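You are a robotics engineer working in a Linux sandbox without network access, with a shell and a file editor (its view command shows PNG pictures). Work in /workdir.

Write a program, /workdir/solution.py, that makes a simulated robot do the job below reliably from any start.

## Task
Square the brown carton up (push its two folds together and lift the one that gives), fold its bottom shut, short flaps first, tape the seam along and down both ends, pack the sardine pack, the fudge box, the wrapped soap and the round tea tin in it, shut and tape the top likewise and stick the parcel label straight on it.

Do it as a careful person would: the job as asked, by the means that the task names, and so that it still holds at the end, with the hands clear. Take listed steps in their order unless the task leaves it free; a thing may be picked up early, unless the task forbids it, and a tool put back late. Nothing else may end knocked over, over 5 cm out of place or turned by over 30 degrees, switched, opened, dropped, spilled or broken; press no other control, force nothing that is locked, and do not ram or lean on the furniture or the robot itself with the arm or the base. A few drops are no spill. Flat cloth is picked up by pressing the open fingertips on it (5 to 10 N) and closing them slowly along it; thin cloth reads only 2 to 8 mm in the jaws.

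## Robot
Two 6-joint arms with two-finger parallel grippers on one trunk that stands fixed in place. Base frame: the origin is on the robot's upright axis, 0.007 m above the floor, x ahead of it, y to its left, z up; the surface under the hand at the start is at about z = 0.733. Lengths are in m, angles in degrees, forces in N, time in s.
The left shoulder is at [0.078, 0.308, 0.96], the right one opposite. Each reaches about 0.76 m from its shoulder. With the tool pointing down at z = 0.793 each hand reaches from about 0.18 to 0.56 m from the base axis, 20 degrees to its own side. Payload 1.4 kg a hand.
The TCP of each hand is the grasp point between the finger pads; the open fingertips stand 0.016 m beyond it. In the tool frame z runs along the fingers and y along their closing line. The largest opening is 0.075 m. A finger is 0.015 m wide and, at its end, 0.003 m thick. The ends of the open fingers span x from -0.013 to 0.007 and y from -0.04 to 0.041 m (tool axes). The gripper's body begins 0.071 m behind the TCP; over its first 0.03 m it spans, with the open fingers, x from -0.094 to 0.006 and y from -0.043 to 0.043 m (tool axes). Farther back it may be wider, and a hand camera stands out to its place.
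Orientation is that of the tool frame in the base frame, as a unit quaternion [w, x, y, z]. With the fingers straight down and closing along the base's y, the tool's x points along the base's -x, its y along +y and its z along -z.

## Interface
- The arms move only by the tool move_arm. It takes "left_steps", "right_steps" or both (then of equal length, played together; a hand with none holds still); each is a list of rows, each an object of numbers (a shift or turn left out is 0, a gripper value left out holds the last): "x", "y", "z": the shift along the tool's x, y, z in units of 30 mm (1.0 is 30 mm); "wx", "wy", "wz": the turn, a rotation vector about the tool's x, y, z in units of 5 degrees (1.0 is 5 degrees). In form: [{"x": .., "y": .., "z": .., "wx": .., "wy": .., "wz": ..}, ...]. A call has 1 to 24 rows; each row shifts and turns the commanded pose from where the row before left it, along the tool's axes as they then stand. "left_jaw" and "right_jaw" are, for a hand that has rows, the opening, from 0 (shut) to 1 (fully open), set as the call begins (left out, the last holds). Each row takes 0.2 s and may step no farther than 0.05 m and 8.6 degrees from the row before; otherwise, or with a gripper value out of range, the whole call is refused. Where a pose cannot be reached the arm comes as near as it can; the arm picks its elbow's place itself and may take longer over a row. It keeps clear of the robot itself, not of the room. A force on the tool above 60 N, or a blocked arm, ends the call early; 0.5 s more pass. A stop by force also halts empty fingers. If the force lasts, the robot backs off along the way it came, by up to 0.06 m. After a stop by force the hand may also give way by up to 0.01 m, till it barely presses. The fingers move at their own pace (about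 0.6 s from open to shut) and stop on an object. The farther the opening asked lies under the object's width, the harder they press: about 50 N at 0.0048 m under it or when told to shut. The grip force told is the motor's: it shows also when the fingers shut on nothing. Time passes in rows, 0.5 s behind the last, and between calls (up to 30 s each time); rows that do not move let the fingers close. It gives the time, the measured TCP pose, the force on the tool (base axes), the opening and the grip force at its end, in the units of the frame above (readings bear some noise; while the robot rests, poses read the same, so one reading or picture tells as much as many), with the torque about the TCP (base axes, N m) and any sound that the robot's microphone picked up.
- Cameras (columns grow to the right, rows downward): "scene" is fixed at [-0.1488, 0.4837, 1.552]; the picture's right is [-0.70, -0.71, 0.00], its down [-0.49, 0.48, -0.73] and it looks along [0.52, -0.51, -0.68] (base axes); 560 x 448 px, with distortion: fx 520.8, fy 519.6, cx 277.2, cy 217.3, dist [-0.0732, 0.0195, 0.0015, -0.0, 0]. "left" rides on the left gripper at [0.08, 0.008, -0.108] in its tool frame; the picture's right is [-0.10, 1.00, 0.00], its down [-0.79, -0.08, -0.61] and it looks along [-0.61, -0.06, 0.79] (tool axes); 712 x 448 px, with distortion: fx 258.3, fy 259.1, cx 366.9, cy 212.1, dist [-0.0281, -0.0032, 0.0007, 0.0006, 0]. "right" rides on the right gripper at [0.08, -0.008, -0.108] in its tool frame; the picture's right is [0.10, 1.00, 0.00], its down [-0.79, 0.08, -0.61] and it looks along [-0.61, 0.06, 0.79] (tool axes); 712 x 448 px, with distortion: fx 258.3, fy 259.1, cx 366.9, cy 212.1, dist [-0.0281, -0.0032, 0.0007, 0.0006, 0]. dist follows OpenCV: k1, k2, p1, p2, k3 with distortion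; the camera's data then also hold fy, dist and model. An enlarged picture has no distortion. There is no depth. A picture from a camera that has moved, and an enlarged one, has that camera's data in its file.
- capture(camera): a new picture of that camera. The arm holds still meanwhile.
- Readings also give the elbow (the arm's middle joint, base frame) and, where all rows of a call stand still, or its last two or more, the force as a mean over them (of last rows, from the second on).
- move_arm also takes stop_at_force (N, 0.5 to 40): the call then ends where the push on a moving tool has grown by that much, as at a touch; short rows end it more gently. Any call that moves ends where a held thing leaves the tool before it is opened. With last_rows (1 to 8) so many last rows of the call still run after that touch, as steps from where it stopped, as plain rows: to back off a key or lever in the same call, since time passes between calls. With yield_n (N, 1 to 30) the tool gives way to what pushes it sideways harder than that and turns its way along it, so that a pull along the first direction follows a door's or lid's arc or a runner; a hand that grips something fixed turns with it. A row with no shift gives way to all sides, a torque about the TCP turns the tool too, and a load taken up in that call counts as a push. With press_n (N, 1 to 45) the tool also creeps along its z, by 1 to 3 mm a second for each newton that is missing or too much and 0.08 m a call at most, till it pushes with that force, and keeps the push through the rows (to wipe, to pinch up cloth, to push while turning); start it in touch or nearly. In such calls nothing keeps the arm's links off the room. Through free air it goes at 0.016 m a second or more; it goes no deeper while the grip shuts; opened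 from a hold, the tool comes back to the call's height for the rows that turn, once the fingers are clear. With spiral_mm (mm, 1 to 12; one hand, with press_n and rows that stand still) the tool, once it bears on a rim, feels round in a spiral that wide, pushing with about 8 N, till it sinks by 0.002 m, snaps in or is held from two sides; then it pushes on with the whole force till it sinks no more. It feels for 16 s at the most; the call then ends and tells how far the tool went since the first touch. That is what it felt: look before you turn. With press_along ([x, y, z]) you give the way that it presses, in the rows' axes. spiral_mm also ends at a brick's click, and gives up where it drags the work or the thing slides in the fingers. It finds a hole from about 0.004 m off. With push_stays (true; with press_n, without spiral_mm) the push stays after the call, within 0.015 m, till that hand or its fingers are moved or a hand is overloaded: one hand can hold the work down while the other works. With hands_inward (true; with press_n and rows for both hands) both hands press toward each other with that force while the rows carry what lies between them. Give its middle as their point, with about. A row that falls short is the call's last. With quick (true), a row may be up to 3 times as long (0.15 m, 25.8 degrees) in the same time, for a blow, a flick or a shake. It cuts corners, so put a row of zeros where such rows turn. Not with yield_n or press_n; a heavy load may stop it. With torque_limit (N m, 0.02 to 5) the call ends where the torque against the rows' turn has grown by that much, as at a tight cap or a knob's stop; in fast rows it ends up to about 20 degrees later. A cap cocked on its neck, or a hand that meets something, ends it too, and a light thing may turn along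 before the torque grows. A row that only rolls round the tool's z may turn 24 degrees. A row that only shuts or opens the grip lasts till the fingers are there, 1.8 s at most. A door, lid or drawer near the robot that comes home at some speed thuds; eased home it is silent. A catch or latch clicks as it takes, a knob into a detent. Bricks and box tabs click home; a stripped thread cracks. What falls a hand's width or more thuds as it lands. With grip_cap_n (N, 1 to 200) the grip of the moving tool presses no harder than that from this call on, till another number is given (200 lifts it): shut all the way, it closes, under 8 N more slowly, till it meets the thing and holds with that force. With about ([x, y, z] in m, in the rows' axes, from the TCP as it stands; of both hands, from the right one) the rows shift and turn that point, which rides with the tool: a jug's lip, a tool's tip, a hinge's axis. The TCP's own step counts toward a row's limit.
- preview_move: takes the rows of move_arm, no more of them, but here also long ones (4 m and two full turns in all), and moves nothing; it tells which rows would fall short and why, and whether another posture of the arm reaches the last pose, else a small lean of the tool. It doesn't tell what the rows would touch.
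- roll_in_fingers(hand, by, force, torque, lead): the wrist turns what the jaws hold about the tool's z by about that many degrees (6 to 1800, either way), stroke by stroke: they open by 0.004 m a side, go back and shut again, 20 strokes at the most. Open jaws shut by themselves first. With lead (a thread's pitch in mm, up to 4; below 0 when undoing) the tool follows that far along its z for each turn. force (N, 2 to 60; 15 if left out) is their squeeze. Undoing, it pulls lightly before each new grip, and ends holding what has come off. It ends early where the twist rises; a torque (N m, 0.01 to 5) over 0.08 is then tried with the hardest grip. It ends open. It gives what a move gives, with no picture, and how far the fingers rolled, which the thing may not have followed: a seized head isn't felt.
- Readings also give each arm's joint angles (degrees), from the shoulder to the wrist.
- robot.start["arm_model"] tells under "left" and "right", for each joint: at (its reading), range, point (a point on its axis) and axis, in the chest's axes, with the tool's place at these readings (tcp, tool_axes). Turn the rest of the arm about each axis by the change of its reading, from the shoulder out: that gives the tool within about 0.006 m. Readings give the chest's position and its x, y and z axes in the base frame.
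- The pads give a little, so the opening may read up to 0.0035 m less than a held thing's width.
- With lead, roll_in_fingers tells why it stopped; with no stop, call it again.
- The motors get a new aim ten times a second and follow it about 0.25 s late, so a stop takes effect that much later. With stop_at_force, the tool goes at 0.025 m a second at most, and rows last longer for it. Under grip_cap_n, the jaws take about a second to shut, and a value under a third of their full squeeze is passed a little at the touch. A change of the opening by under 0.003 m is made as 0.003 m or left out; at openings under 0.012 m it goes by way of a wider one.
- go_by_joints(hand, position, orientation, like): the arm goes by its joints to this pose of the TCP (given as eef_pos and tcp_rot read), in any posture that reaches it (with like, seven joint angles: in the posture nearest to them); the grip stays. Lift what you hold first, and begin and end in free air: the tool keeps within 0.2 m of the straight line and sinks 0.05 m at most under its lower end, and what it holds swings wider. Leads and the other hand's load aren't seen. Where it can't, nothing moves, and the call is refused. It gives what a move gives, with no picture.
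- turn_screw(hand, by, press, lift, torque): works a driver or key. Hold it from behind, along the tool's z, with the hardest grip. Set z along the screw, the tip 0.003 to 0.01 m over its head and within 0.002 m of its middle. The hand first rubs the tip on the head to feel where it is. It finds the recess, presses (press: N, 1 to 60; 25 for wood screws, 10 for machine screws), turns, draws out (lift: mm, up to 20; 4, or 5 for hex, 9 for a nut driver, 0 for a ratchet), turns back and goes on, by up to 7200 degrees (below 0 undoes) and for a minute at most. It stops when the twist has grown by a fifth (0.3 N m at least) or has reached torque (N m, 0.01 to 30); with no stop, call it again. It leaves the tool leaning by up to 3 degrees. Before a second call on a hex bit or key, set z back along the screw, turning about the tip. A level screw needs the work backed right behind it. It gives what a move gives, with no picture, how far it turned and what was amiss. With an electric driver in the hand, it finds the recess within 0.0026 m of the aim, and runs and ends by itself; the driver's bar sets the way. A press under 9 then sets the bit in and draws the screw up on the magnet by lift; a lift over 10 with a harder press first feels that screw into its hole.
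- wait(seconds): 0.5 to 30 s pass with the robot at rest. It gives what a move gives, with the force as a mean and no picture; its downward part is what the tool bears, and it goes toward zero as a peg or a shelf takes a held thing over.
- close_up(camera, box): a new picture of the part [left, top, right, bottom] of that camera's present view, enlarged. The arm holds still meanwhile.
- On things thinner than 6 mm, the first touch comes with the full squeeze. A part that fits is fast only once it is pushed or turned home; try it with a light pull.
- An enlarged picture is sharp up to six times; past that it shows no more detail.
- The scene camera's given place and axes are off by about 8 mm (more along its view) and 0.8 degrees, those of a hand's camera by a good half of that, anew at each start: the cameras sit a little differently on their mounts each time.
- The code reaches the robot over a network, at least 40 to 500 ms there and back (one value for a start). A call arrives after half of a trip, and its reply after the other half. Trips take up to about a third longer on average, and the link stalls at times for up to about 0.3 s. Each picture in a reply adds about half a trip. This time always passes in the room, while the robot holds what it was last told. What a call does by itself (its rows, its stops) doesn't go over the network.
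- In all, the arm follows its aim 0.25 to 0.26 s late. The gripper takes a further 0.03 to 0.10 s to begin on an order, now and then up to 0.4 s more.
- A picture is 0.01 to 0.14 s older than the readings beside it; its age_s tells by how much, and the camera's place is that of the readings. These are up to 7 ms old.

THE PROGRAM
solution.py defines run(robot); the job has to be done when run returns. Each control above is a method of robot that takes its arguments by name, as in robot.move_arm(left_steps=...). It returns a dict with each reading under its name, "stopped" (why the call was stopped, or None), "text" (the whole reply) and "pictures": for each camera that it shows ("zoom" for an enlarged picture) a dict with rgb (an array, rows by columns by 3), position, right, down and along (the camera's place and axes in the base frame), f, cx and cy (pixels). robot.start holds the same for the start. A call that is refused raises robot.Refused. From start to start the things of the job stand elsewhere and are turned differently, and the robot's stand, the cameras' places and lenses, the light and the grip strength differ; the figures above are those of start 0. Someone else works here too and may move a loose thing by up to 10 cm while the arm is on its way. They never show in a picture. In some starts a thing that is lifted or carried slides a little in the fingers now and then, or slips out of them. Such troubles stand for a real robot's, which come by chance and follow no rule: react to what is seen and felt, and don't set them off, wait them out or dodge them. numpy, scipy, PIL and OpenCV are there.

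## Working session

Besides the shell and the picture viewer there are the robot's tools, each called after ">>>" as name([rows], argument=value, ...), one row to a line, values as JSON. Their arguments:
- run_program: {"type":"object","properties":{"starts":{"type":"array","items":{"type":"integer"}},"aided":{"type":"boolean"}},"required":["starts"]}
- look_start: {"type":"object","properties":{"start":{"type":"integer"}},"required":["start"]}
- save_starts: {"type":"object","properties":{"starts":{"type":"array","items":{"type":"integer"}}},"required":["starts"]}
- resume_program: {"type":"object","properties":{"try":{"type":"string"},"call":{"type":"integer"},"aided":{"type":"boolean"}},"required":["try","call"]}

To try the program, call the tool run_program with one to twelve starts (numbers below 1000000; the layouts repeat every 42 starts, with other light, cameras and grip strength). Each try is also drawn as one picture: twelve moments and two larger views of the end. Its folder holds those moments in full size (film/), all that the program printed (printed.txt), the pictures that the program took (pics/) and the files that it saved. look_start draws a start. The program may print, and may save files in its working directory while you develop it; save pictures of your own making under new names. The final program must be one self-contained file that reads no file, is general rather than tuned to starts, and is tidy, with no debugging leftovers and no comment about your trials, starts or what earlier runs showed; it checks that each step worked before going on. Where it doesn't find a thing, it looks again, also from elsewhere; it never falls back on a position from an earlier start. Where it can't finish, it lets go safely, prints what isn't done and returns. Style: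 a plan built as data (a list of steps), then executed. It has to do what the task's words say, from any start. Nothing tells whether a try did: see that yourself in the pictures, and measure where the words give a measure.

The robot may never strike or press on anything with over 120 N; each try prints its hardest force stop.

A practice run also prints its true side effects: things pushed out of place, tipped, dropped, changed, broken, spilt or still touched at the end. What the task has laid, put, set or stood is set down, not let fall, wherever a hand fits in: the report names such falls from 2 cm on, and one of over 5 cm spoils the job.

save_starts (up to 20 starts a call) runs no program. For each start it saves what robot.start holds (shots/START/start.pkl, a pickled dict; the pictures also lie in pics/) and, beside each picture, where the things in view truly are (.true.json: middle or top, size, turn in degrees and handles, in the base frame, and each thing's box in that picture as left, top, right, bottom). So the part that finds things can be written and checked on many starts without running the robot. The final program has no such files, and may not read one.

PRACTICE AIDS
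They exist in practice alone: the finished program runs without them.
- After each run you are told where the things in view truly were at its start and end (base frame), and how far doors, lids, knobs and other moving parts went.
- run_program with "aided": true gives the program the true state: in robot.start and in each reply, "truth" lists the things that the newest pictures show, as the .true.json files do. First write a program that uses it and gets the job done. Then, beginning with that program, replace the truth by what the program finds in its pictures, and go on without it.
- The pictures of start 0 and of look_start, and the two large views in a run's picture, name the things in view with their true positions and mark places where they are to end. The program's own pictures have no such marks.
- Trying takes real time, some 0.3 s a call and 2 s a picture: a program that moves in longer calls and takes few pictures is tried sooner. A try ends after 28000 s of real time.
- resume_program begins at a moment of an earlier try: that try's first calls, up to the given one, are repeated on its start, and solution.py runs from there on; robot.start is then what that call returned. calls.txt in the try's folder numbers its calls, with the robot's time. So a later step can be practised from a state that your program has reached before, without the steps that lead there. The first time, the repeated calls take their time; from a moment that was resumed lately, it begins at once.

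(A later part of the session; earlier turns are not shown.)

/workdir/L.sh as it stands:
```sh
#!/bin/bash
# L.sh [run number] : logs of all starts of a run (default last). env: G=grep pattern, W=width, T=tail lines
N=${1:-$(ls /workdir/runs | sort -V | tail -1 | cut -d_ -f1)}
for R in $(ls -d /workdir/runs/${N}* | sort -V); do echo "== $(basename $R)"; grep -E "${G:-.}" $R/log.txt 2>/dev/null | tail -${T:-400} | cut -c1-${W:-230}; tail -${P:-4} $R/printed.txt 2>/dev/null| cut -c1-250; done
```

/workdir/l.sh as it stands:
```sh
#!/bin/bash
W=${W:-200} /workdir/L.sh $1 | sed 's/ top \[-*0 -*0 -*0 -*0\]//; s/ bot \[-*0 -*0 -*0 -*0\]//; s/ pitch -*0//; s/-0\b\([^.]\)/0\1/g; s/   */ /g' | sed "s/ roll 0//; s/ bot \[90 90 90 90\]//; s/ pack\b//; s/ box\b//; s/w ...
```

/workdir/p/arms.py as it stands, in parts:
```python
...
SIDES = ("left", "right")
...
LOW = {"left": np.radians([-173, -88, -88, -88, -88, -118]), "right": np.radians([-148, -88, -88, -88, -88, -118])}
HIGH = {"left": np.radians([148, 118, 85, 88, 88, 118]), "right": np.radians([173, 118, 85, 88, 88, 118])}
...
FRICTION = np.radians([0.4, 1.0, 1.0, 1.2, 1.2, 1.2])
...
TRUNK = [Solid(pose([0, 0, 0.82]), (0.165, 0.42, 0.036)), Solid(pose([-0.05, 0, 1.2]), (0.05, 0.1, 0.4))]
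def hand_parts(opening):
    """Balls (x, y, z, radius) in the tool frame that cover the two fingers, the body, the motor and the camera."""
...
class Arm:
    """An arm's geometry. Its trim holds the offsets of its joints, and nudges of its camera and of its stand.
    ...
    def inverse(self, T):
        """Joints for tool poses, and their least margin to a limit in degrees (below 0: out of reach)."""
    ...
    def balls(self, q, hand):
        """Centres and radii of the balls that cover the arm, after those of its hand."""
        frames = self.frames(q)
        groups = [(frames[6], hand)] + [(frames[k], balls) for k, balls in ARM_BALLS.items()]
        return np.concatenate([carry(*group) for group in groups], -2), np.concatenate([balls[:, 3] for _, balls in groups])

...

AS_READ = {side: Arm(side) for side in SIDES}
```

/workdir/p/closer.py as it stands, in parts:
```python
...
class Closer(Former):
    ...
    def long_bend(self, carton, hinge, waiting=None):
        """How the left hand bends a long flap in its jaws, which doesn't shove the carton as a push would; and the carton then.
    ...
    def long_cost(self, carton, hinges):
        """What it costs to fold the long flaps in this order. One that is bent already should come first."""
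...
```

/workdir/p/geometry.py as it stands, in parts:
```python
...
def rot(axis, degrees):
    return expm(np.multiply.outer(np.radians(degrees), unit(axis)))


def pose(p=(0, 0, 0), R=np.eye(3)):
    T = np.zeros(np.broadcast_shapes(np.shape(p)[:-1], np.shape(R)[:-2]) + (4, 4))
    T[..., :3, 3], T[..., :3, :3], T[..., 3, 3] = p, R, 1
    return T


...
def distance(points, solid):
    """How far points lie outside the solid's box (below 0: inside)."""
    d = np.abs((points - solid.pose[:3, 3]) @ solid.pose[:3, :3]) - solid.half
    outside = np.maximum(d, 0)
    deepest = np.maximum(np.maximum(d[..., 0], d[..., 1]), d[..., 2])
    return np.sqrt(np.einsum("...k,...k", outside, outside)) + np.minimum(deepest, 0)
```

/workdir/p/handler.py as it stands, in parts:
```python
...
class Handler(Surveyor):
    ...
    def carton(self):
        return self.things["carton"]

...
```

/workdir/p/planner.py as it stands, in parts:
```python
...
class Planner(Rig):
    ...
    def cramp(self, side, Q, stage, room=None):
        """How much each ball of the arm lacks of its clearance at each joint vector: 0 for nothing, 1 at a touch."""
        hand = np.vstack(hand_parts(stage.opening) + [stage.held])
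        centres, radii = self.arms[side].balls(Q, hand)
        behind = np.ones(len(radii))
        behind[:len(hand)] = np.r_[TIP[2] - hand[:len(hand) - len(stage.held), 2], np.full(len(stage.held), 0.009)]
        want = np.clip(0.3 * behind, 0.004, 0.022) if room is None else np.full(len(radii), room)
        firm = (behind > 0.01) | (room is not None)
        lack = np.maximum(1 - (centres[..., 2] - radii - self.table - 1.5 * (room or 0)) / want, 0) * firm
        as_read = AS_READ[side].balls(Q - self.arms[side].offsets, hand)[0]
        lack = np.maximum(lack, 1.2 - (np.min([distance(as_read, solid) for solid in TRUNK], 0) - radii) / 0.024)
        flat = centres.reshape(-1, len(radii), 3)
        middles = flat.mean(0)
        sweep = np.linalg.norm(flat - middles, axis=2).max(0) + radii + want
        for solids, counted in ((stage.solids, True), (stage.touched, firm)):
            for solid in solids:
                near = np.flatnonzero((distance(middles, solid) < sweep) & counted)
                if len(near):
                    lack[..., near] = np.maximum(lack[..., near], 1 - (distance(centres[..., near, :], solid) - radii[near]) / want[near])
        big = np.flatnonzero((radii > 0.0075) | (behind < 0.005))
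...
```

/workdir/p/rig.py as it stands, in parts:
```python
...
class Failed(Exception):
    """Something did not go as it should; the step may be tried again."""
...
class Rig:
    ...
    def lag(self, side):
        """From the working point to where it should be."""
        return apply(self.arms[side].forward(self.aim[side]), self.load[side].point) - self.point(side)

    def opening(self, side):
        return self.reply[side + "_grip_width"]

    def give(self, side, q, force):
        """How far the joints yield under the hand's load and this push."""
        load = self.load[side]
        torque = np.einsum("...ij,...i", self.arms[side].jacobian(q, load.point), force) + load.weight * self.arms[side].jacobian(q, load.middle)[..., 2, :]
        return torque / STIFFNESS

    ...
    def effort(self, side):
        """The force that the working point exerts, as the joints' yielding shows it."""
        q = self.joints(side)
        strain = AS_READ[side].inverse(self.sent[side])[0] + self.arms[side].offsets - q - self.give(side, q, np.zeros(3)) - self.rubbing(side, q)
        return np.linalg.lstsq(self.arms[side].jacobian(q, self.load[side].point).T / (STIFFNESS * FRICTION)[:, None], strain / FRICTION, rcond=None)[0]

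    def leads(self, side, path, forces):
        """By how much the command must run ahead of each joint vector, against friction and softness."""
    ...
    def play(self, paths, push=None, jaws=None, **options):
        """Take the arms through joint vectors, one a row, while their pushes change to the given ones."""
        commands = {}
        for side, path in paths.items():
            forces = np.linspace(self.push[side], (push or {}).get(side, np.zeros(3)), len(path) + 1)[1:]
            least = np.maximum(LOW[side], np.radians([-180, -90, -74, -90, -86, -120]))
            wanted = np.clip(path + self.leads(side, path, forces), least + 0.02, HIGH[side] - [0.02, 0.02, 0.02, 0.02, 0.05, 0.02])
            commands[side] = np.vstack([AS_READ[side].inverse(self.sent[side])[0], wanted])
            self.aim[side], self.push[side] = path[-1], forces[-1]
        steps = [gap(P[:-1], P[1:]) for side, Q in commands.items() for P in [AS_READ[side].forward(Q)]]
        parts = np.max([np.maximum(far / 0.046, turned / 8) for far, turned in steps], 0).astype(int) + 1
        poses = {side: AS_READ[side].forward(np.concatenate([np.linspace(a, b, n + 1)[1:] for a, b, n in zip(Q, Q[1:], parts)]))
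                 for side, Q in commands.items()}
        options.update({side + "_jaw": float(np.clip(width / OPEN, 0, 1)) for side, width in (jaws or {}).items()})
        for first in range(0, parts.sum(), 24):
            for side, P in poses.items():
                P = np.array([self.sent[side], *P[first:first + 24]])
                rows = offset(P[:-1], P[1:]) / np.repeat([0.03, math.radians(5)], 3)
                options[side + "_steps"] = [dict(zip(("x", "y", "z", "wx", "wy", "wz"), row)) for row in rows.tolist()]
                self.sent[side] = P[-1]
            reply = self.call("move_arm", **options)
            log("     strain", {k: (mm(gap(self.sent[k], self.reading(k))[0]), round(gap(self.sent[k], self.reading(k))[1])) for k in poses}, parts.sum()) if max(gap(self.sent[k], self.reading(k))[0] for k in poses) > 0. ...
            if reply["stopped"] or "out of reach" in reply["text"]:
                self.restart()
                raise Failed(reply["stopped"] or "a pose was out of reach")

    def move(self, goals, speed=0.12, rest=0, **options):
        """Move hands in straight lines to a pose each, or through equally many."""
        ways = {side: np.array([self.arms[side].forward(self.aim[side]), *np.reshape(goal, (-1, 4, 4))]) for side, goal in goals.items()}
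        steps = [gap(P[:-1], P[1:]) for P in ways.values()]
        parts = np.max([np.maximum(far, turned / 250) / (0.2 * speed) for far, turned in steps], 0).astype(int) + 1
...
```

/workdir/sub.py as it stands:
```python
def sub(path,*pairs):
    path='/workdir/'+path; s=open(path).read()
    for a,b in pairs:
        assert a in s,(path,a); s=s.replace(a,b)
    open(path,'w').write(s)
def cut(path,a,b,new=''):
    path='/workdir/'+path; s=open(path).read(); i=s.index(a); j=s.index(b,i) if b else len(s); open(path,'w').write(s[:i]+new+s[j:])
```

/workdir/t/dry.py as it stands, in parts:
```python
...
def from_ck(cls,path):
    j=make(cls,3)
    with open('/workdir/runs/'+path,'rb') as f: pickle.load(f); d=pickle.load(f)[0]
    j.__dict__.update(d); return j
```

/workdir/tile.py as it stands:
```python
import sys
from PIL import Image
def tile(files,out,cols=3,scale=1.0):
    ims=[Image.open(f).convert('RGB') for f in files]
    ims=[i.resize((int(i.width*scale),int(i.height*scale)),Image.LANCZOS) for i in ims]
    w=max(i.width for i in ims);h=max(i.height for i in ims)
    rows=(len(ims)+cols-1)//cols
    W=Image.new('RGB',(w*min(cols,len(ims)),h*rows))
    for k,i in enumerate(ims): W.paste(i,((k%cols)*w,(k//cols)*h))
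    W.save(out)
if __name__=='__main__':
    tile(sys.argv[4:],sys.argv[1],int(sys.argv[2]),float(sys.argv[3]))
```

```bash
cd /workdir && sed -n '/def fold_long/,$p' p/closer.py; grep -n "    def \|^def " p/closer.py; python3 tile.py v/a.png 2 1.2 runs/080_start3/film/10* runs/080_start3/film/11*
```

```text
    def fold_long(self, attempt, end):
        """Fold the long flaps over the short ones."""
        carton = self.watch()
        if flap_angles(carton, LONG, end).min() < AJAR:
            first, second = min(([(wall, end) for wall in walls] for walls in (LONG, LONG[::-1])), key=lambda hinges: self.long_cost(carton, hinges))
            self.shut_long(first, None)
            self.shut_long(second, first)
            self.let_rise(second)
            self.step_back()
            if flap_angles(self.watch(), LONG, end).min() < AJAR:
                raise Failed("the long flaps sprang back too far")
15:def spring_back(most):
20:def seam_frame(carton):
27:def touching(plate, points, turns):
39:    def stroke(self, side, hinge, cartons, turns, spots, prefer, others, swept=()):
47:        def stages_for(numbers, runs, spots):
63:    def short_strokes(self, carton, end, most):
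74:    def bridge(self, carton, hinge, others):
85:    def long_bend(self, carton, hinge, waiting=None):
99:    def long_stroke(self, carton, hinge, other=None):
108:    def long_cost(self, carton, hinges):
117:    def push_flaps(self, hinges, cartons, ways):
137:    def crease_short(self, attempt):
157:    def fold_short(self, attempt, end):
175:    def let_rise(self, hinge):
184:    def shut_long(self, hinge, held):
219:    def fold_long(self, attempt, end):
```

View /workdir/v/a.png

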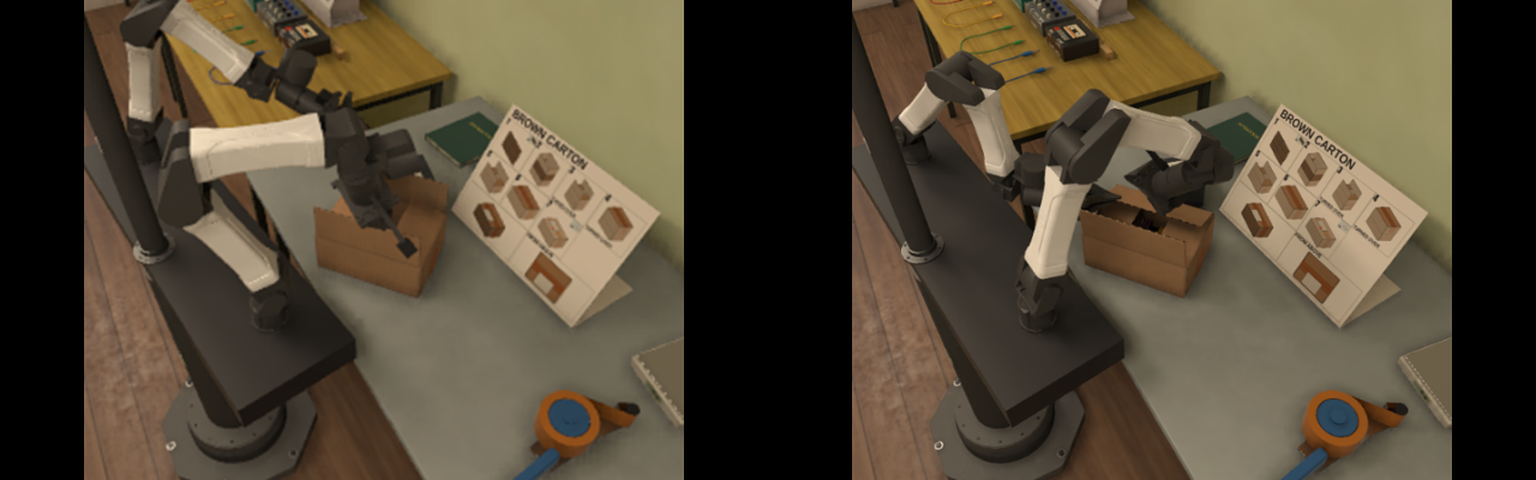

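```bash
cd /workdir && sed -n '1,37p;74,116p;175,218p' p/closer.py
```

```text
from former import *

# ---------------------------------------------------------------- folding the flaps shut

# What it takes at a fingertip to fold a short flap and a long one.
FLAP_FORCES = 3.5, 6.5

# A long flap keeps the short ones down when it is half shut. Two that are no more than ajar can be pressed shut with one open hand.
HALF_SHUT, AJAR = 50, 40

# The middle of the fingers' slanting backs, in the tool frame.
BACKS = np.array([-0.048, 0, -0.0235])


def spring_back(most):
    """The angle at which a flap comes to rest after it was folded this far."""
    return 0.66 * (most - 12)


def seam_frame(carton):
    """A level frame in the middle of the upper end's shut face, with x along the seam towards the robot's left."""
    along = unit(carton.pose[:3, 0] * [1, 1, 0])
    middle = np.mean([carton_plates(carton)[wall].pose[:3, 3] for wall in WALLS], 0) + (HEIGHT + CARD) / 2 * Z
    return pose(middle, axes(Z, along * np.sign(along @ [-0.5, 0.87, 0])))


def touching(plate, points, turns):
    """Tool poses with the shut tips at points on a plate, backed off till the hand just touches it; and by how far."""
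    balls, poses = np.vstack(hand_parts(0)), tip_at(apply(plate.pose, points), turns)
    local = carry(inv(plate.pose) @ poses, balls)
    over = (np.abs(local[..., 0]) < plate.half[0] + 0.004) & (np.abs(local[..., 2]) < plate.half[2] + 0.006)
    back = np.where(over, plate.half[1] + balls[:, 3] - local[..., 1], 0).max(-1)
    return pose(back[..., None] * plate.pose[:3, 1]) @ poses, back


class Closer(Former):
    """Folds an end of the carton shut."""
    def bridge(self, carton, hinge, others):
        """The right hand's way to hold both short flaps down with its fingers' slanting backs, while the left one bends a long flap."""
        S = seam_frame(carton)
        aside = -carton_plates(carton)[hinge[0]].pose[:3, 1]
        lean, twist, off = grid(range(-12, 13, 4), range(-20, 21, 4), (0.014, 0.02, 0.026, 0.032, 0.038)).T
        turns = S[:3, :3] @ rot(Z, 180 + twist) @ rot(X, lean) @ rot(Y, 225)
        down = pose(S[:3, 3] + off[:, None] * aside - 0.001 * Z - turns @ BACKS, turns)
        held = carton_plates(bent(carton, {hinge: HALF_SHUT}))
        stages = [Stage(P, 0, self.solids("carton"), [held[wall, hinge[1]] for wall in LONG], other=q) for q in others for P in (pose(0.1 * Z) @ down, down)]
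        return self.choose("right", stages, (twist / 30) ** 2 + (lean / 25) ** 2)

    def long_bend(self, carton, hinge, waiting=None):
        """How the left hand bends a long flap in its jaws, which doesn't shove the carton as a push would; and the carton then.

        The right hand holds the short flaps down, unless it is waiting in the given posture on the other long flap."""
        carton = bent(carton, {(wall, hinge[1]): 90 for wall in SHORT})
        if angle(carton, hinge) > AJAR - 8:
            return [], carton
        cartons = [bent(carton, {hinge: a}) for a in (*np.linspace(angle(carton, hinge), HALF_SHUT, 3), HALF_SHUT + 21)]
        if flap_angles(carton, LONG, hinge[1]).max() > 20:
            return [self.pinch_for("left", hinge, cartons, [waiting] * 5, slip_out=True)], cartons[-1]
        waiting = self.arms["right"].inverse(self.bridge(carton, hinge, [None]).poses[1])[0]
        pinch = self.pinch_for("left", hinge, cartons, [waiting] * 4, slip_out=True)
        return [pinch, self.bridge(carton, hinge, self.arms["left"].inverse(pinch.poses[[1, 3]])[0])], cartons[-1]

    def long_stroke(self, carton, hinge, other=None):
        """The right tip's way to shut a bent long flap, leaving room for the other one to follow; and the carton's states."""
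        cartons, along = [bent(carton, {hinge: a}) for a in np.linspace(angle(carton, hinge), 91, 3)], seam_frame(carton)[:3, 0]
        turns, off = np.tile(ANY_TURN, (3, 1, 1)), np.repeat([0.01, -0.015, -0.04], len(ANY_TURN))
        spots = np.outer(off * np.sign(carton_plates(carton)[hinge].pose[:3, 0] @ along), X) + (0.064 - FLAP / 2) * Z
        prefer, facing = 8 * np.maximum(0, 0.4 - turns[:, :, 2] @ along) ** 2 + ((off + 0.02) / 0.05) ** 2, (LONG[hinge[0] == LONG[0]], hinge[1])
        swept = [carton_plates(bent(carton, {facing: a}))[facing] for a in (35, 55, 75) if a > angle(carton, facing)]
        return self.stroke("right", hinge, cartons, turns, spots, prefer, [other, None, None], swept), cartons

    def long_cost(self, carton, hinges):
        """What it costs to fold the long flaps in this order. One that is bent already should come first."""
        cost, waiting = max(0, angle(carton, hinges[1]) - angle(carton, hinges[0]) - 5) / 2, None
        for hinge in hinges:
            choices, carton = self.long_bend(carton, hinge, waiting)
            stroke, (*_, carton) = self.long_stroke(carton, hinge)
            cost, waiting = cost + sum(choice.cost for choice in choices + [stroke]), self.arms["right"].inverse(stroke.poses[-1])[0]
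        return cost

    def let_rise(self, hinge):
        """Take the right tip off a long flap, along the way on which that springs back."""
        rise = np.array([(0.002, 0.017), (0.009, 0.033), (0.02, 0.05)]) @ [carton_plates(self.carton)[hinge[0]].pose[:3, 1], Z]
        self.bias["right"] = np.zeros(6)
        self.move({"right": self.hand("right")}, rest=1)
        self.move({"right": pose(rise) @ self.hand("right")}, 0.06)
        self.things["carton"] = bent(self.carton, {hinge: spring_back(90)})
        self.move({"right": self.drawn_back("right", self.hand("right"), 0.04)})

    def shut_long(self, hinge, held):
        """Fold a long flap, and leave the right tip on it. That tip may be holding the other one down at first."""
        carton = self.carton
        choices, after = self.long_bend(carton, hinge, held and self.joints("right"))
        log("   long", hinge, why(*choices))  #D
        if choices:
            pinch = choices[0]
            if not held:
                self.make_way(pinch)
            self.pinch(carton, [pinch])
            for bridge in choices[1:]:
                self.come_to([bridge])
                self.creep({"right": bridge.poses[1]}, 0.003, 3, 5, speed=0.07, push={"right": -2 * Z})
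                self.creep({"left": pinch.poses[2:4]}, 0.004, 2, 5, speed=0.05, push={"left": -5 * Z})
                self.move({"right": bridge.poses[0]})
            self.creep({"left": pinch.poses[2 * len(choices):5]}, 0.004, 2, 5, speed=0.05, push={"left": -5 * Z})
            self.shoot("scene", corners(shape("carton", carton)))  #D
            peek("truth", ("bent", mm(self.opening("left")), mm(self.lag("left")), self.effort("left").round()))  #D
            self.things["carton"] = after
        if held:
            self.let_rise(held)
        if angle(self.watch(free=()), hinge) < angle(after, hinge) - 14:
            raise Failed("a long flap did not bend")
        stroke, cartons = self.long_stroke(self.carton, hinge, self.joints("left"))
        self.come_to([stroke])
        self.move({"right": stroke.poses[1]})
        self.creep({"right": stroke.poses[2]}, 0.003, 2, 4, speed=0.06)
        if choices:
            self.move({"right": stroke.poses[2]}, rest=1, push={"right": -7 * Z})
            self.release("left", LOOSE)
            self.move({"left": self.hand("left") @ inv(pinch.poses[-2]) @ pinch.poses[-1]})
        self.push_flaps([hinge], cartons, {"right": stroke.poses[2:]})
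        self.move({"right": stroke.poses[-1]}, rest=4, push={"right": -9 * Z})
        self.things["carton"] = bent(self.carton, {hinge: 90})
```

```bash
cd /workdir && python3 - <<'E'
from sub import *
sub('p/arms.py',('''AS_READ = {side: Arm(side) for side in SIDES}
''','''AS_READ = {side: Arm(side) for side in SIDES}


def off_trunk(side, Q, hand):
    """How far each ball of an arm is from the trunk, as the robot itself reckons it from these joint readings."""
    centres, radii = AS_READ[side].balls(Q, hand)
    return np.min([distance(centres, solid) for solid in TRUNK], 0) - radii


def admissible(side, Q, opening):
    """The nearest joint vectors that the robot will take as a command."""
    for _ in range(2):
        room = off_trunk(side, Q[:, None] + 0.001 * np.eye(7, 6), np.vstack(hand_parts(opening))).min(-1)
        slope = (room[:, :6] - room[:, 6:]) / 0.001
        Q = Q + slope * np.clip(0.006 - room[:, 6:], 0, 0.02) / ((slope ** 2).sum(1, keepdims=True) + 0.001)
    least = np.maximum(LOW[side], np.radians([-180, -90, -74, -90, -86, -120]))
    return np.clip(Q, least + 0.02, HIGH[side] - [0.02, 0.02, 0.02, 0.02, 0.05, 0.02])
'''))
sub('p/rig.py',('''            least = np.maximum(LOW[side], np.radians([-180, -90, -74, -90, -86, -120]))
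            wanted = np.clip(path + self.leads(side, path, forces), least + 0.02, HIGH[side] - [0.02, 0.02, 0.02, 0.02, 0.05, 0.02])
''','''            wanted = admissible(side, path + self.leads(side, path, forces), max(self.opening(side), (jaws or {}).get(side, 0)))
'''))
sub('p/planner.py',('''        as_read = AS_READ[side].balls(Q - self.arms[side].offsets, hand)[0]
        lack = np.maximum(lack, 1.2 - (np.min([distance(as_read, solid) for solid in TRUNK], 0) - radii) / 0.024)
''','''        lack = np.maximum(lack, 1.2 - off_trunk(side, Q - self.arms[side].offsets, hand) / 0.024)
'''))
E
cd t; cat > x.py <<'E'
from dry import *
from labeller import *
j=from_ck(Labeller,'080_start3/ck0838.pkl')
ch,_=j.long_bend(j.carton,('front','top')); p=ch[0]; Q=j.arms['left'].inverse(p.poses)[0]; hand=np.vstack(hand_parts(.003)); print(len(hand))
for q in Q:
    a=off_trunk('left',q-j.arms['left'].offsets,hand); b=off_trunk('left',q-j.arms['left'].offsets+j.give('left',q,-5*Z)+FRICTION*[0,1,1,0,0,0],hand); print(np.degrees(q).round(),a.argmin(),mm(a.min()),b.argmin(),mm(b.min()))
for x in (.385,.41,.435):
  for y in (-.21,-.17):
    print(x,y,[round(j.long_cost(j.carton._replace(pose=pose([x,y,j.carton.pose[2,3]],rot(Z,yaw))),[('front','top'),('back','top')]),1) for yaw in (104,110,116,122)])
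E
python3 x.py | sed 's/np.float64//g'
```

```text
38
[-43.  13.  29. -21. -16.   6.] 40 133.0 37 131.0
[-44.  24.  31. -33. -15.   6.] 40 134.0 37 129.0
[-54.  24.  36. -42.   3.  26.] 40 111.0 40 112.0
[-63.  33.  39. -57.  18.  47.] 44 75.0 44 56.0
[-67.  46.  37. -75.  26.  69.] 44 12.0 44 -5.0
[-74.  39.  54. -84.  32.  68.] 28 19.0 28 -9.0
0.385 -0.21 [(10.2), (10.1), (10.1), (10.2)]
0.385 -0.17 [(13.3), (13.3), (10.5), (10.1)]
0.41 -0.21 [(10.1), (10.0), (10.0), (9.0)]
0.41 -0.17 [(13.2), (10.7), (10.3), (10.2)]
0.435 -0.21 [(9.8), (9.9), (9.9), (8.6)]
0.435 -0.17 [(10.9), (10.3), (10.1), (10.1)]
```

>>> resume_program(try="080_start3", call=838, aided=true)

```text
start 3: the program ran to its end; ended at 1129 s after 19 calls; force stops 0; side effects: gift fudge broken; gift carton left top is still touched; gift carton back top is still touched; picture: runs/081_start3/film.png
truly, at the start (base frame, m): brown carton middle [0.308, -0.283, 0.743], turned -82.0 degrees; sardine pack middle [0.36, 0.131, 0.754], turned 136.0 degrees; brown carton inside top [0.264, -0.289, 0.83], turned -82.0 degrees; fudge box middle [0.373, -0.08, 0.759], turned -121.0 degrees; wrapped soap middle [0.287, -0.016, 0.755], turned 72.0 degrees; round tea tin middle [0.508, 0.089, 0.76], turned -80.0 degrees; parcel label middle [0.537, -0.078, 0.816], turned -112.0 degrees; brown carton left bottom flap middle [0.214, -0.26, 0.75], turned to 0.0 degrees (shut 90.0, open 0.0); brown carton front bottom flap middle [0.215, -0.295, 0.743], turned to 0.0 degrees (shut 90.0, open 0.0); brown carton left wall middle [0.303, -0.248, 0.75], turned to 2.0 degrees (shut 90.0, open 0.0); brown carton back bottom flap middle [0.238, -0.464, 0.753], turned to 0.0 degrees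 (shut 90.0, open 0.0); brown carton left top flap middle [0.392, -0.236, 0.75], turned to 0.0 degrees (shut 90.0, open 0.0); brown carton back wall middle [0.331, -0.451, 0.753], turned to 178.0 degrees (shut 90.0, open 0.0); brown carton front top flap middle [0.401, -0.27, 0.743], turned to 0.0 degrees (shut 90.0, open 0.0); brown carton right bottom flap middle [0.247, -0.498, 0.746], turned to -0.0 degrees (shut 90.0, open 0.0); brown carton right wall middle [0.336, -0.486, 0.746], turned to 2.0 degrees (shut 90.0, open 0.0)
truly, at the end (base frame, m): brown carton middle [0.526, -0.242, 0.793], turned -64.0 degrees; sardine pack middle [0.505, -0.309, 0.761], turned 115.0 degrees; fudge box middle [0.456, -0.2, 0.766], turned -57.0 degrees; wrapped soap middle [0.263, -0.016, 0.755], turned 146.0 degrees; round tea tin middle [0.508, 0.089, 0.76], turned -80.0 degrees; parcel label middle [0.537, -0.078, 0.816], turned -112.0 degrees; brown carton left top flap middle [0.397, -0.177, 0.883], turned to 8.0 degrees (shut 90.0, open 0.0); brown carton front top flap middle [0.527, -0.242, 0.887], turned to -1.1 degrees (shut 90.0, open 0.0); brown carton back top flap middle [0.372, -0.318, 0.887], turned to 2.2 degrees (shut 90.0, open 0.0); brown carton left wall middle [0.394, -0.171, 0.793], turned to 89.9 degrees (shut 90.0, open 0.0); brown carton back wall middle [0.37, -0.319, 0.794], turned to 90.1 degrees (shut 90.0, open 0.0); label feeder middle [0.561, -0.087, 0.779], turned -112.0 degrees; brown carton left bottom flap middle [0.413, -0.21, 0.747], turned to 89.7 degrees (shut 90.0, open 0.0); brown carton front bottom flap middle [0.487, -0.261, 0.743], turned to 90.0 degrees (shut 90.0, open 0.0); brown carton right top flap middle [0.502, -0.39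, 0.883], turned to 0.0 degrees (shut 90.0, open 0.0); brown carton back bottom flap middle [0.409, -0.3, 0.743], turned to 90.0 degrees (shut 90.0, open 0.0)
truly, parts that move: brown carton left bottom flap turns from 90 (shut) to 0 (open) degrees: 0 at the start, 0 to 89.9 on the way, 89.7 at the end; brown carton front bottom flap turns from 90 (shut) to 0 (open) degrees: 0 at the start, 0 to 90.1 on the way, 90 at the end; brown carton left wall turns from 90 (shut) to 0 (open) degrees: 2 at the start, 2 to 89.9 on the way, 89.9 at the end; brown carton back bottom flap turns from 90 (shut) to 0 (open) degrees: 0 at the start, 0 to 90.1 on the way, 90 at the end; brown carton left top flap turns from 90 (shut) to 0 (open) degrees: 0 at the start, -2.3 to 16.3 on the way, 8 at the end; brown carton back wall turns from 90 (shut) to 0 (open) degrees: 178 at the start, 90.1 to 178 on the way, 90.1 at the end; brown carton front top flap turns from 90 (shut) to 0 (open) degrees: 0 at the start, -1.1 to 1.8 on the way, -1.1 at the end; brown carton right bottom flap turns from 90 (shut) to 0 (open) degrees: -0 at the start, -0 to 89.7 on the way, 89.7 at the end
```

```bash
cd /workdir && ./l.sh 081 | grep -v " push [0-9]"; cat runs/081_start3/printed.txt
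```

```text
== 081_start3
838 begin 07:20:45 (/workdir/runs/080_start3/ck0838.pkl 196)
841 seen carton 0.59/0.59 448 [420 -307 51] yaw 108 roll 1 pitch 1 c 90 top [66 0 0 0] ERR [-4 -2 -1] 0.1 [0 63 1 0 -1 0 0 0 0]
841 long (front top) ((l 2.1) (r 2.5))
846 seen carton 0.82/0.82 460 [424 -306 51] yaw 107 c 90 top [4 -1 -1 1] bot [90 90 91 90] ERR [0 -1 -1] -0.5 [0 1 1 -1 -1 0 0 2 0]
854 strain right:(129 32) 8
855 strain right:(128 32) 1
856 strain right:(126 32) 1
857 call move_arm stopped in row 20 (left hand): the held thing left the tool; the commanded pose is now the measured one ()
857 strain left:(163 25) 20
857 FAILED fold_long stopped in row 20 (left hand): the held thing left the tool; the commanded pose is now the measured one
```

```bash
cd /workdir && python3 - <<'E'
from sub import *
sub('p/rig.py',('''                raise Failed(reply["stopped"] or "a pose was out of reach")
''','''                raise Failed(reply["stopped"] or "a pose was out of reach")
        for side in paths:
            if np.linalg.norm(self.lag(side)) > 0.055:
                log("   lag", mm(self.lag(side)), self.effort(side).round())  #D
                raise Failed(f"the {side} hand was held up")
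'''))
E
cat p/former.py | sed -n '1,40p'; grep -n "    def \|^def " p/former.py
```

```text
from mover import *

# ---------------------------------------------------------------- forming the carton

# The ways in which the four edges of the shut fingers run from their tip.
FINGER_EDGES = grid((0, -1), (-0.29, 0.29), [-1])
PINCH, LOOSE, CARTON_WEIGHT = 0.05, 0.018, 1.4

# The corner's angle when the newly opened carton is let go, and that to which it is bent to stay square.
SPRUNG, OVERSQUARE = 62, 131

# Where both arms reach all round the flat carton: x, y and the heading of its length.
OPENING_SPOT = np.array([0.43, -0.24, 80])

# The same for the standing carton, whose best heading depends on the work.
WORK_SPOT, FOLDING, TAPING = np.array([0.41, -0.2]), 116, 123


def sheared(carton, corner, share=0.5):
    """The carton with another corner angle; it stays in place this share of the way from its front wall to its back wall."""
    other = bent(carton, {"corner": corner})
    shift = carton_plates(carton)["back"].pose[:3, 3] - carton_plates(other)["back"].pose[:3, 3]
    return other._replace(pose=pose(share * shift) @ other.pose)


def tipped(carton):
    """The lying carton, with its bottom end raised."""
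    edge = apply(carton.pose, [0, -(WIDTH + CARD) / 2, HEIGHT / 2 + FLAP])
    return carton._replace(pose=pose(edge, rot(carton.pose[:3, 0], 25)) @ pose(-edge) @ carton.pose)


def slant(turns, outward):
    """By how many degrees the shut fingers' foremost edge leans outward from upright."""
    edges = turns @ FINGER_EDGES.T
    return np.degrees(np.arctan2(outward @ edges, Z @ edges)).min(-1)


def tip_on(point, turns, *normals):
    """Tool poses whose shut fingertips touch, at the point, the faces with these normals."""
    return tip_at(point + sum((np.abs(n @ turns) @ [0.008, 0.003, 0])[..., None] * n for n in normals), turns)
19:def sheared(carton, corner, share=0.5):
26:def tipped(carton):
32:def slant(turns, outward):
38:def tip_on(point, turns, *normals):
46:    def fold_pushes(self, carton, angles, but=()):
67:    def feel_table(self, choices):
75:    def opening_cost(self, carton):
81:    def nudge_plan(self, carton, trouble):
92:        def badness(P):
96:        def squeeze(P):
101:        def plan(n):
118:    def lay_handy(self, attempt):
148:    def raise_walls(self, carton, attempt):
177:    def pinch_for(self, side, hinge, cartons, others=(), skews=(0,), slip_out=False):
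194:    def work_spots(self, cartons, yaw=FOLDING, step=0.02, yaws=None, but=()):
202:    def pinch(self, carton, choices):
210:    def take_through(self, cartons, choices, numbers):
223:    def let_go(self, choices):
229:    def open_up(self, attempt):
244:        def plan(n):
260:    def shift_by_flap(self, attempt):
274:    def square(self, attempt):
280:        def plan(n):
```

>>> resume_program(try="079_start3", call=676, aided=true)

```text
start 3: the program ran to its end; ended at 1424 s after 418 calls; force stops 0; side effects: gift fudge broken; gift gun is still touched; picture: runs/082_start3/film.png
truly, at the start (base frame, m): brown carton middle [0.308, -0.283, 0.743], turned -82.0 degrees; sardine pack middle [0.36, 0.131, 0.754], turned 136.0 degrees; brown carton inside top [0.264, -0.289, 0.83], turned -82.0 degrees; fudge box middle [0.373, -0.08, 0.759], turned -121.0 degrees; wrapped soap middle [0.287, -0.016, 0.755], turned 72.0 degrees; round tea tin middle [0.508, 0.089, 0.76], turned -80.0 degrees; parcel label middle [0.537, -0.078, 0.816], turned -112.0 degrees; brown carton left bottom flap middle [0.214, -0.26, 0.75], turned to 0.0 degrees (shut 90.0, open 0.0); brown carton front bottom flap middle [0.215, -0.295, 0.743], turned to 0.0 degrees (shut 90.0, open 0.0); brown carton left wall middle [0.303, -0.248, 0.75], turned to 2.0 degrees (shut 90.0, open 0.0); brown carton back bottom flap middle [0.238, -0.464, 0.753], turned to 0.0 degrees (shut 90.0, open 0.0); brown carton left top flap middle [0.392, -0.236, 0.75], turned to 0.0 degrees (shut 90.0, open 0.0); brown carton back wall middle [0.331, -0.451, 0.753], turned to 178.0 degrees (shut 90.0, open 0.0); brown carton front top flap middle [0.401, -0.27, 0.743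], turned to 0.0 degrees (shut 90.0, open 0.0); brown carton right bottom flap middle [0.247, -0.498, 0.746], turned to -0.0 degrees (shut 90.0, open 0.0); brown carton right wall middle [0.336, -0.486, 0.746], turned to 2.0 degrees (shut 90.0, open 0.0)
truly, at the end (base frame, m): brown carton middle [0.455, -0.085, 0.793], turned -48.0 degrees; parcel label middle [0.537, -0.078, 0.816], turned -112.0 degrees; blue tape gun middle [0.234, 0.002, 0.959], turned -56.0 degrees; brown carton left top flap middle [0.338, -0.084, 0.84], turned to 90.0 degrees (shut 90.0, open 0.0); brown carton left wall middle [0.309, -0.052, 0.793], turned to 89.8 degrees (shut 90.0, open 0.0); brown carton back top flap middle [0.358, -0.172, 0.844], turned to 90.2 degrees (shut 90.0, open 0.0); brown carton front top flap middle [0.423, -0.114, 0.844], turned to 90.3 degrees (shut 90.0, open 0.0); brown carton back wall middle [0.325, -0.201, 0.793], turned to 90.2 degrees (shut 90.0, open 0.0); brown carton back bottom flap middle [0.358, -0.172, 0.743], turned to 90.0 degrees (shut 90.0, open 0.0); brown carton right top flap middle [0.442, -0.202, 0.84], turned to 90.0 degrees (shut 90.0, open 0.0); brown carton right wall middle [0.471, -0.234, 0.793], turned to 89.8 degrees (shut 90.0, open 0.0); label feeder middle [0.561, -0.087, 0.779], turned -112.0 degrees
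truly, parts that move: brown carton left bottom flap turns from 90 (shut) to 0 (open) degrees: 0 at the start, 0 to 89.9 on the way, 89.7 at the end; brown carton front bottom flap turns from 90 (shut) to 0 (open) degrees: 0 at the start, 0 to 90.1 on the way, 90 at the end; brown carton left wall turns from 90 (shut) to 0 (open) degrees: 2 at the start, 2 to 89.9 on the way, 89.8 at the end; brown carton back bottom flap turns from 90 (shut) to 0 (open) degrees: 0 at the start, 0 to 90.1 on the way, 90 at the end; brown carton left top flap turns from 90 (shut) to 0 (open) degrees: 0 at the start, 0 to 118.8 on the way, 90 at the end; brown carton back wall turns from 90 (shut) to 0 (open) degrees: 178 at the start, 90.1 to 178 on the way, 90.2 at the end; brown carton front top flap turns from 90 (shut) to 0 (open) degrees: 0 at the start, 0 to 90.3 on the way, 90.3 at the end; brown carton right bottom flap turns from 90 (shut) to 0 (open) degrees: -0 at the start, -0 to 89.9 on the way, 89.7 at the end
```

```bash
cd /workdir && ./l.sh 082 | grep -v " push [0-9]" | awk '/STEP 17/{p=1} p||/begin|FAIL|STEP/'; cat runs/082_start3/printed.txt
```

```text
676 begin 07:22:20 (/workdir/runs/079_start3/ck0676.pkl 0.6)
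721 STEP 14 | sim 980 wall 53 cpu 3
764 STEP 15 | sim 1027 wall 101 cpu 6
796 STEP 16 set_handy | sim 1069 wall 145 cpu 8
834 STEP 17 fold_short | sim 1111 wall 193 cpu 10
837 seen carton 0.87/0.87 429 [385 -213 52] yaw 120 c 89 top [68 1 68 1] ERR [-1 0 0] -0.8 [-1 0 0 0 0 0 0 0 0]
837 long (front top) ((left 4.78 margin 3 lack [0 0 0 0 0.7 0.4] q [-43 13 29 -21 -16 7]) (right 2.68 margin 19 lack [0 0.8 0 0.8] q [-4 20 14 69 44 60]))
843 seen carton 0.88/0.88 377 [386 -214 52] yaw 120 c 89 top [69 0 70 1] ERR [1 -1 1] -0.8 [-1 0 0 2 0 0 0 0 0]
855 (bent 2 [1 1 -3] [1 -1 -3]) TRUE [385 -211 52] yaw 120 c 90 top [88 -2 88 69]
858 seen carton 0.84/0.84 238 [385 -212 52] yaw 120 c 90 top [88 -1 88 68] ERR [0 -1 0] -0.4 [0 -1 0 0 -1 0 0 0 0]
870 (91) TRUE [385 -212 52] yaw 120 c 90 top [90 -2 90 90]
871 long (back top) ((l 1.5))
876 seen carton 0.89/0.89 274 [388 -212 51] yaw 120 c 90 top [89 -1 89 90] ERR [3 0 -1] -0.5 [0 -1 0 -1 0 0 0 0 0]
882 (bent 3 [0 1 -1] [0 2 -4]) TRUE [385 -212 52] yaw 120 c 90 top [90 70 90 90]
888 seen carton 0.76/0.76 283 [384 -211 52] yaw 119 c 90 top [94 70 89 46] ERR [-1 0 1] -0.4 [0 4 0 0 -36 0 0 0 0]
899 (91) TRUE [386 -210 52] yaw 119 c 90 top [90 90 90 53]
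909 seen carton 0.87/0.87 420 [386 -211 52] yaw 118 c 90 top [87 50 87 53] ERR [1 -1 0] -0.5 [0 -1 0 -1 0 0 0 0 0]
909 STEP 18 fold_long | sim 1216 wall 339 cpu 13
912 seen carton 0.88/0.88 426 [387 -211 51] yaw 118 c 90 top [86 50 87 52] ERR [1 -1 0] -0.5 [0 -2 0 -1 0 0 0 0 0]
912 handy 1.11 0.409
912 shift ((l 0) (r 0.2)) [385 -212] 123
919 seen carton 0.76/0.76 254 [385 -214 52] yaw 119 c 90 top [87 50 86 52] ERR [-1 -4 0] -0.3 [0 0 0 -1 0 0 0 0 0]
924 ([387 -211 51] (([-3 1 -1] [5 -8 1]) ([2 -6 1] [-5 8 2]))) TRUE [386 -210 52] yaw 119 c 90 top [88 50 87 52]
927 ([387 -211 63] (([-2 0 1] [4 -7 2]) ([3 -5 -1] [-4 6 2]))) TRUE [382 -211 62] yaw 118 roll 5 pitch -1 c 90 top [88 50 87 52]
930 ([385 -212 63] (([-3 3 -6] [5 -7 1]) ([3 -1 2] [-5 7 2]))) TRUE [383 -218 56] yaw 124 pitch -2 c 90 top [88 50 87 52]
933 ([385 -212 51] (([-3 3 -3] [5 -7 0]) ([2 -1 -1] [-5 7 1]))) TRUE [382 -216 52] yaw 124 c 90 top [88 50 87 52]
940 seen carton 0.85/0.85 445 [383 -216 51] yaw 124 c 90 top [86 49 87 52] ERR [1 1 -1] -0.2 [0 -1 0 -1 0 0 0 0 0]
940 STEP 19 set_handy | sim 1250 wall 378 cpu 14
940 pick tape gun ((r 0.8))
946 seen tape gun 0.75/0.75 166 [495 -827 33] -1 ERR [-3 -5 5] -0.7 []
952 gripped tape gun 22 22 57.9
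956 held tape gun 0.724 79 [-2 0 0] [1 -3 0] (ERR [0 -4 5] roller [-1 -5 -1])
959 seen carton 0.87/0.87 341 [382 -218 52] yaw 124 c 90 top [87 50 87 51] ERR [0 -2 0] -0.2 [0 -1 0 -1 -1 0 0 0 0]
959 tape ((r 1) (l 0.1) (l 1))
966 held tape gun 0.607 166 [4 -1 1] [0 3 0] (ERR [-1 -2 0] roller [-1 -3 1])
969 seen carton 0.91/0.91 183 [382 -217 52] yaw 124 c 90 top [87 49 87 51] ERR [-1 -1 0] -0.3 [0 -1 -1 -1 -1 0 0 0 0]
969 tape ((r 1.5) (l 0) (l 1.1))
976 held tape gun 0.572 160 [0 -1 1] [0 0 1] (ERR [0 -3 0] roller [-1 -3 0])
978 strain left:(137 23) 8
979 strain left:(125 20) 1
982 seen carton 0.96/0.96 180 [382 -217 52] yaw 124 c 89 top [129 89 90 89] ERR [0 0 0] -0.4 [0 39 -1 0 -2 0 0 0 0]
984 roll [-176 -40] [-175 -2 -39] [0 0 0] 
986 roll [-164 -49] [-168 -2 -49] [0 1 0] 
988 roll [-153 -58] [-154 -2 -57] [0 0 0] 
990 roll [-141 -68] [-144 -1 -67] [0 0 0] 
992 roll [-137 -68] [-131 -1 -66] [6 0 -2] riprip
993 roll [-137 -53] [-131 0 -55] [6 0 -1] 
994 roll [-137 -39] [-131 1 -41] [6 0 -1] snap, rip
995 roll [-137 -24] [-131 1 -27] [6 0 0] rip
996 roll [-137 -9] [-130 1 -12] [6 0 -1] rip
996 rips 5 of 3
997 roll [-137 -7] [-136 0 -10] [1 0 -1] 
998 roll [-136 4] [-134 1 1] [1 0 0] 
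999 roll [-135 15] [-124 1 16] [0 0 -1] 
1001 roll [-122 15] [-114 -5 16] [1 -2 -2] 
1003 roll [-109 15] [-91 -1 16] [0 -2 -2] 
1005 roll [-109 13] [-99 -1 10] [0 0 -5] rip
1007 roll [-94 13] [-89 -1 10] [0 -1 -6] 
1009 roll [-79 13] [-76 -2 9] [1 -1 -7] rip
1011 roll [-64 13] [-60 -1 9] [0 -1 -6] rip
1013 roll [-50 13] [-46 -2 10] [1 -1 -6] 
1015 roll [-35 13] [-30 -2 9] [0 -1 -6] rip
1017 roll [-20 13] [-15 -1 10] [1 -1 -6] rip
1019 roll [-5 13] [-1 -2 10] [0 -1 -6] rip
1021 roll [10 13] [14 -3 10] [0 0 -6] 
1021 rips 6 of 7
1023 roll [-5 13] [6 3 9] [-1 0 -7] 
1025 roll [-20 13] [-8 5 8] [-1 0 -7] rip
1027 roll [-35 13] [-24 5 8] [-1 0 -8] 
1029 roll [-50 13] [-40 4 8] [-1 0 -8] rip
1031 roll [-64 13] [-53 5 9] [-1 0 -8] rip
1033 roll [-79 13] [-70 3 9] [-1 0 -8] rip
1035 roll [-94 13] [-82 3 9] [-1 0 -8] 
1037 roll [-109 13] [-100 4 9] [-1 -1 -9] rip
1039 roll [-94 13] [-94 0 9] [0 -1 -9] 
1041 roll [-79 13] [-87 -2 9] [0 -1 -8] 
1043 roll [-64 13] [-68 -1 9] [0 -1 -9] rip
1044 roll [-50 13] [-48 0 9] [0 0 -8] rip
1045 roll [-35 13] [-37 0 9] [0 -1 -9] rip
1047 roll [-20 13] [-23 -1 9] [0 -1 -8] 
1048 roll [-5 13] [-5 1 9] [1 -2 -9] rip
1049 roll [10 13] [7 0 9] [1 -1 -8] rip
1049 again 10
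1054 seen carton 0.78/0.78 218 [383 -219 52] yaw 124 c 90 top [90 90 90 90] ERR [1 -3 1] -0.3 [0 0 0 0 0 0 0 0 0]
1054 second ((l 1.1))
1058 strain left:(179 29) 7
1061 seen carton 0.74/0.74 155 [383 -217 52] yaw 124 c 90 top [90 90 90 90] ERR [0 0 0] -0.3 [0 0 0 0 0 0 0 0 0]
1063 roll [26 13] [32 4 10] [0 0 -6] rip
1065 roll [43 13] [46 4 10] [0 -1 -7] rip
1066 roll [59 13] [60 3 10] [0 0 -7] rip
1068 roll [76 13] [76 1 11] [0 -2 -8] 
1069 roll [92 13] [94 1 11] [0 -1 -5] rip
1071 roll [102 13] [100 2 10] [1 0 -5] 
1073 roll [112 13] [107 3 11] [0 -1 -5] rip
1073 rips 5 of 5
1074 roll [112 13] [109 -1 13] [1 0 1] 
1075 roll [126 12] [126 -2 14] [0 0 0] 
1076 roll [139 12] [139 -2 15] [0 0 0] 
1078 roll [139 -2] [137 -1 -2] [1 0 1] 
1079 roll [139 -16] [136 2 -17] [0 -1 1] 
1080 roll [137 -16] [130 2 -17] [-5 1 1] rip
1081 roll [137 -29] [131 2 -29] [-5 0 1] rip
1082 roll [137 -42] [131 2 -43] [-5 0 1] rip
1083 roll [137 -55] [132 3 -56] [-5 0 1] snap, rip
1084 roll [137 -68] [131 3 -68] [-5 0 1] rip
1084 rips 5 of 3
1086 roll [141 -68] [137 2 -68] [1 1 1] 
1087 roll [152 -58] [151 3 -60] [0 -1 0] 
1088 roll [163 -49] [163 1 -50] [0 0 0] 
1089 roll [175 -39] [175 0 -39] [0 0 0] 
1090 roll [186 -30] [186 1 -30] [0 0 0] 
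1091 roll [197 -20] [198 0 -20] [0 0 0] 
1091 rips 0 of 0
1094 FAILED tape the tape did not stick all along
```

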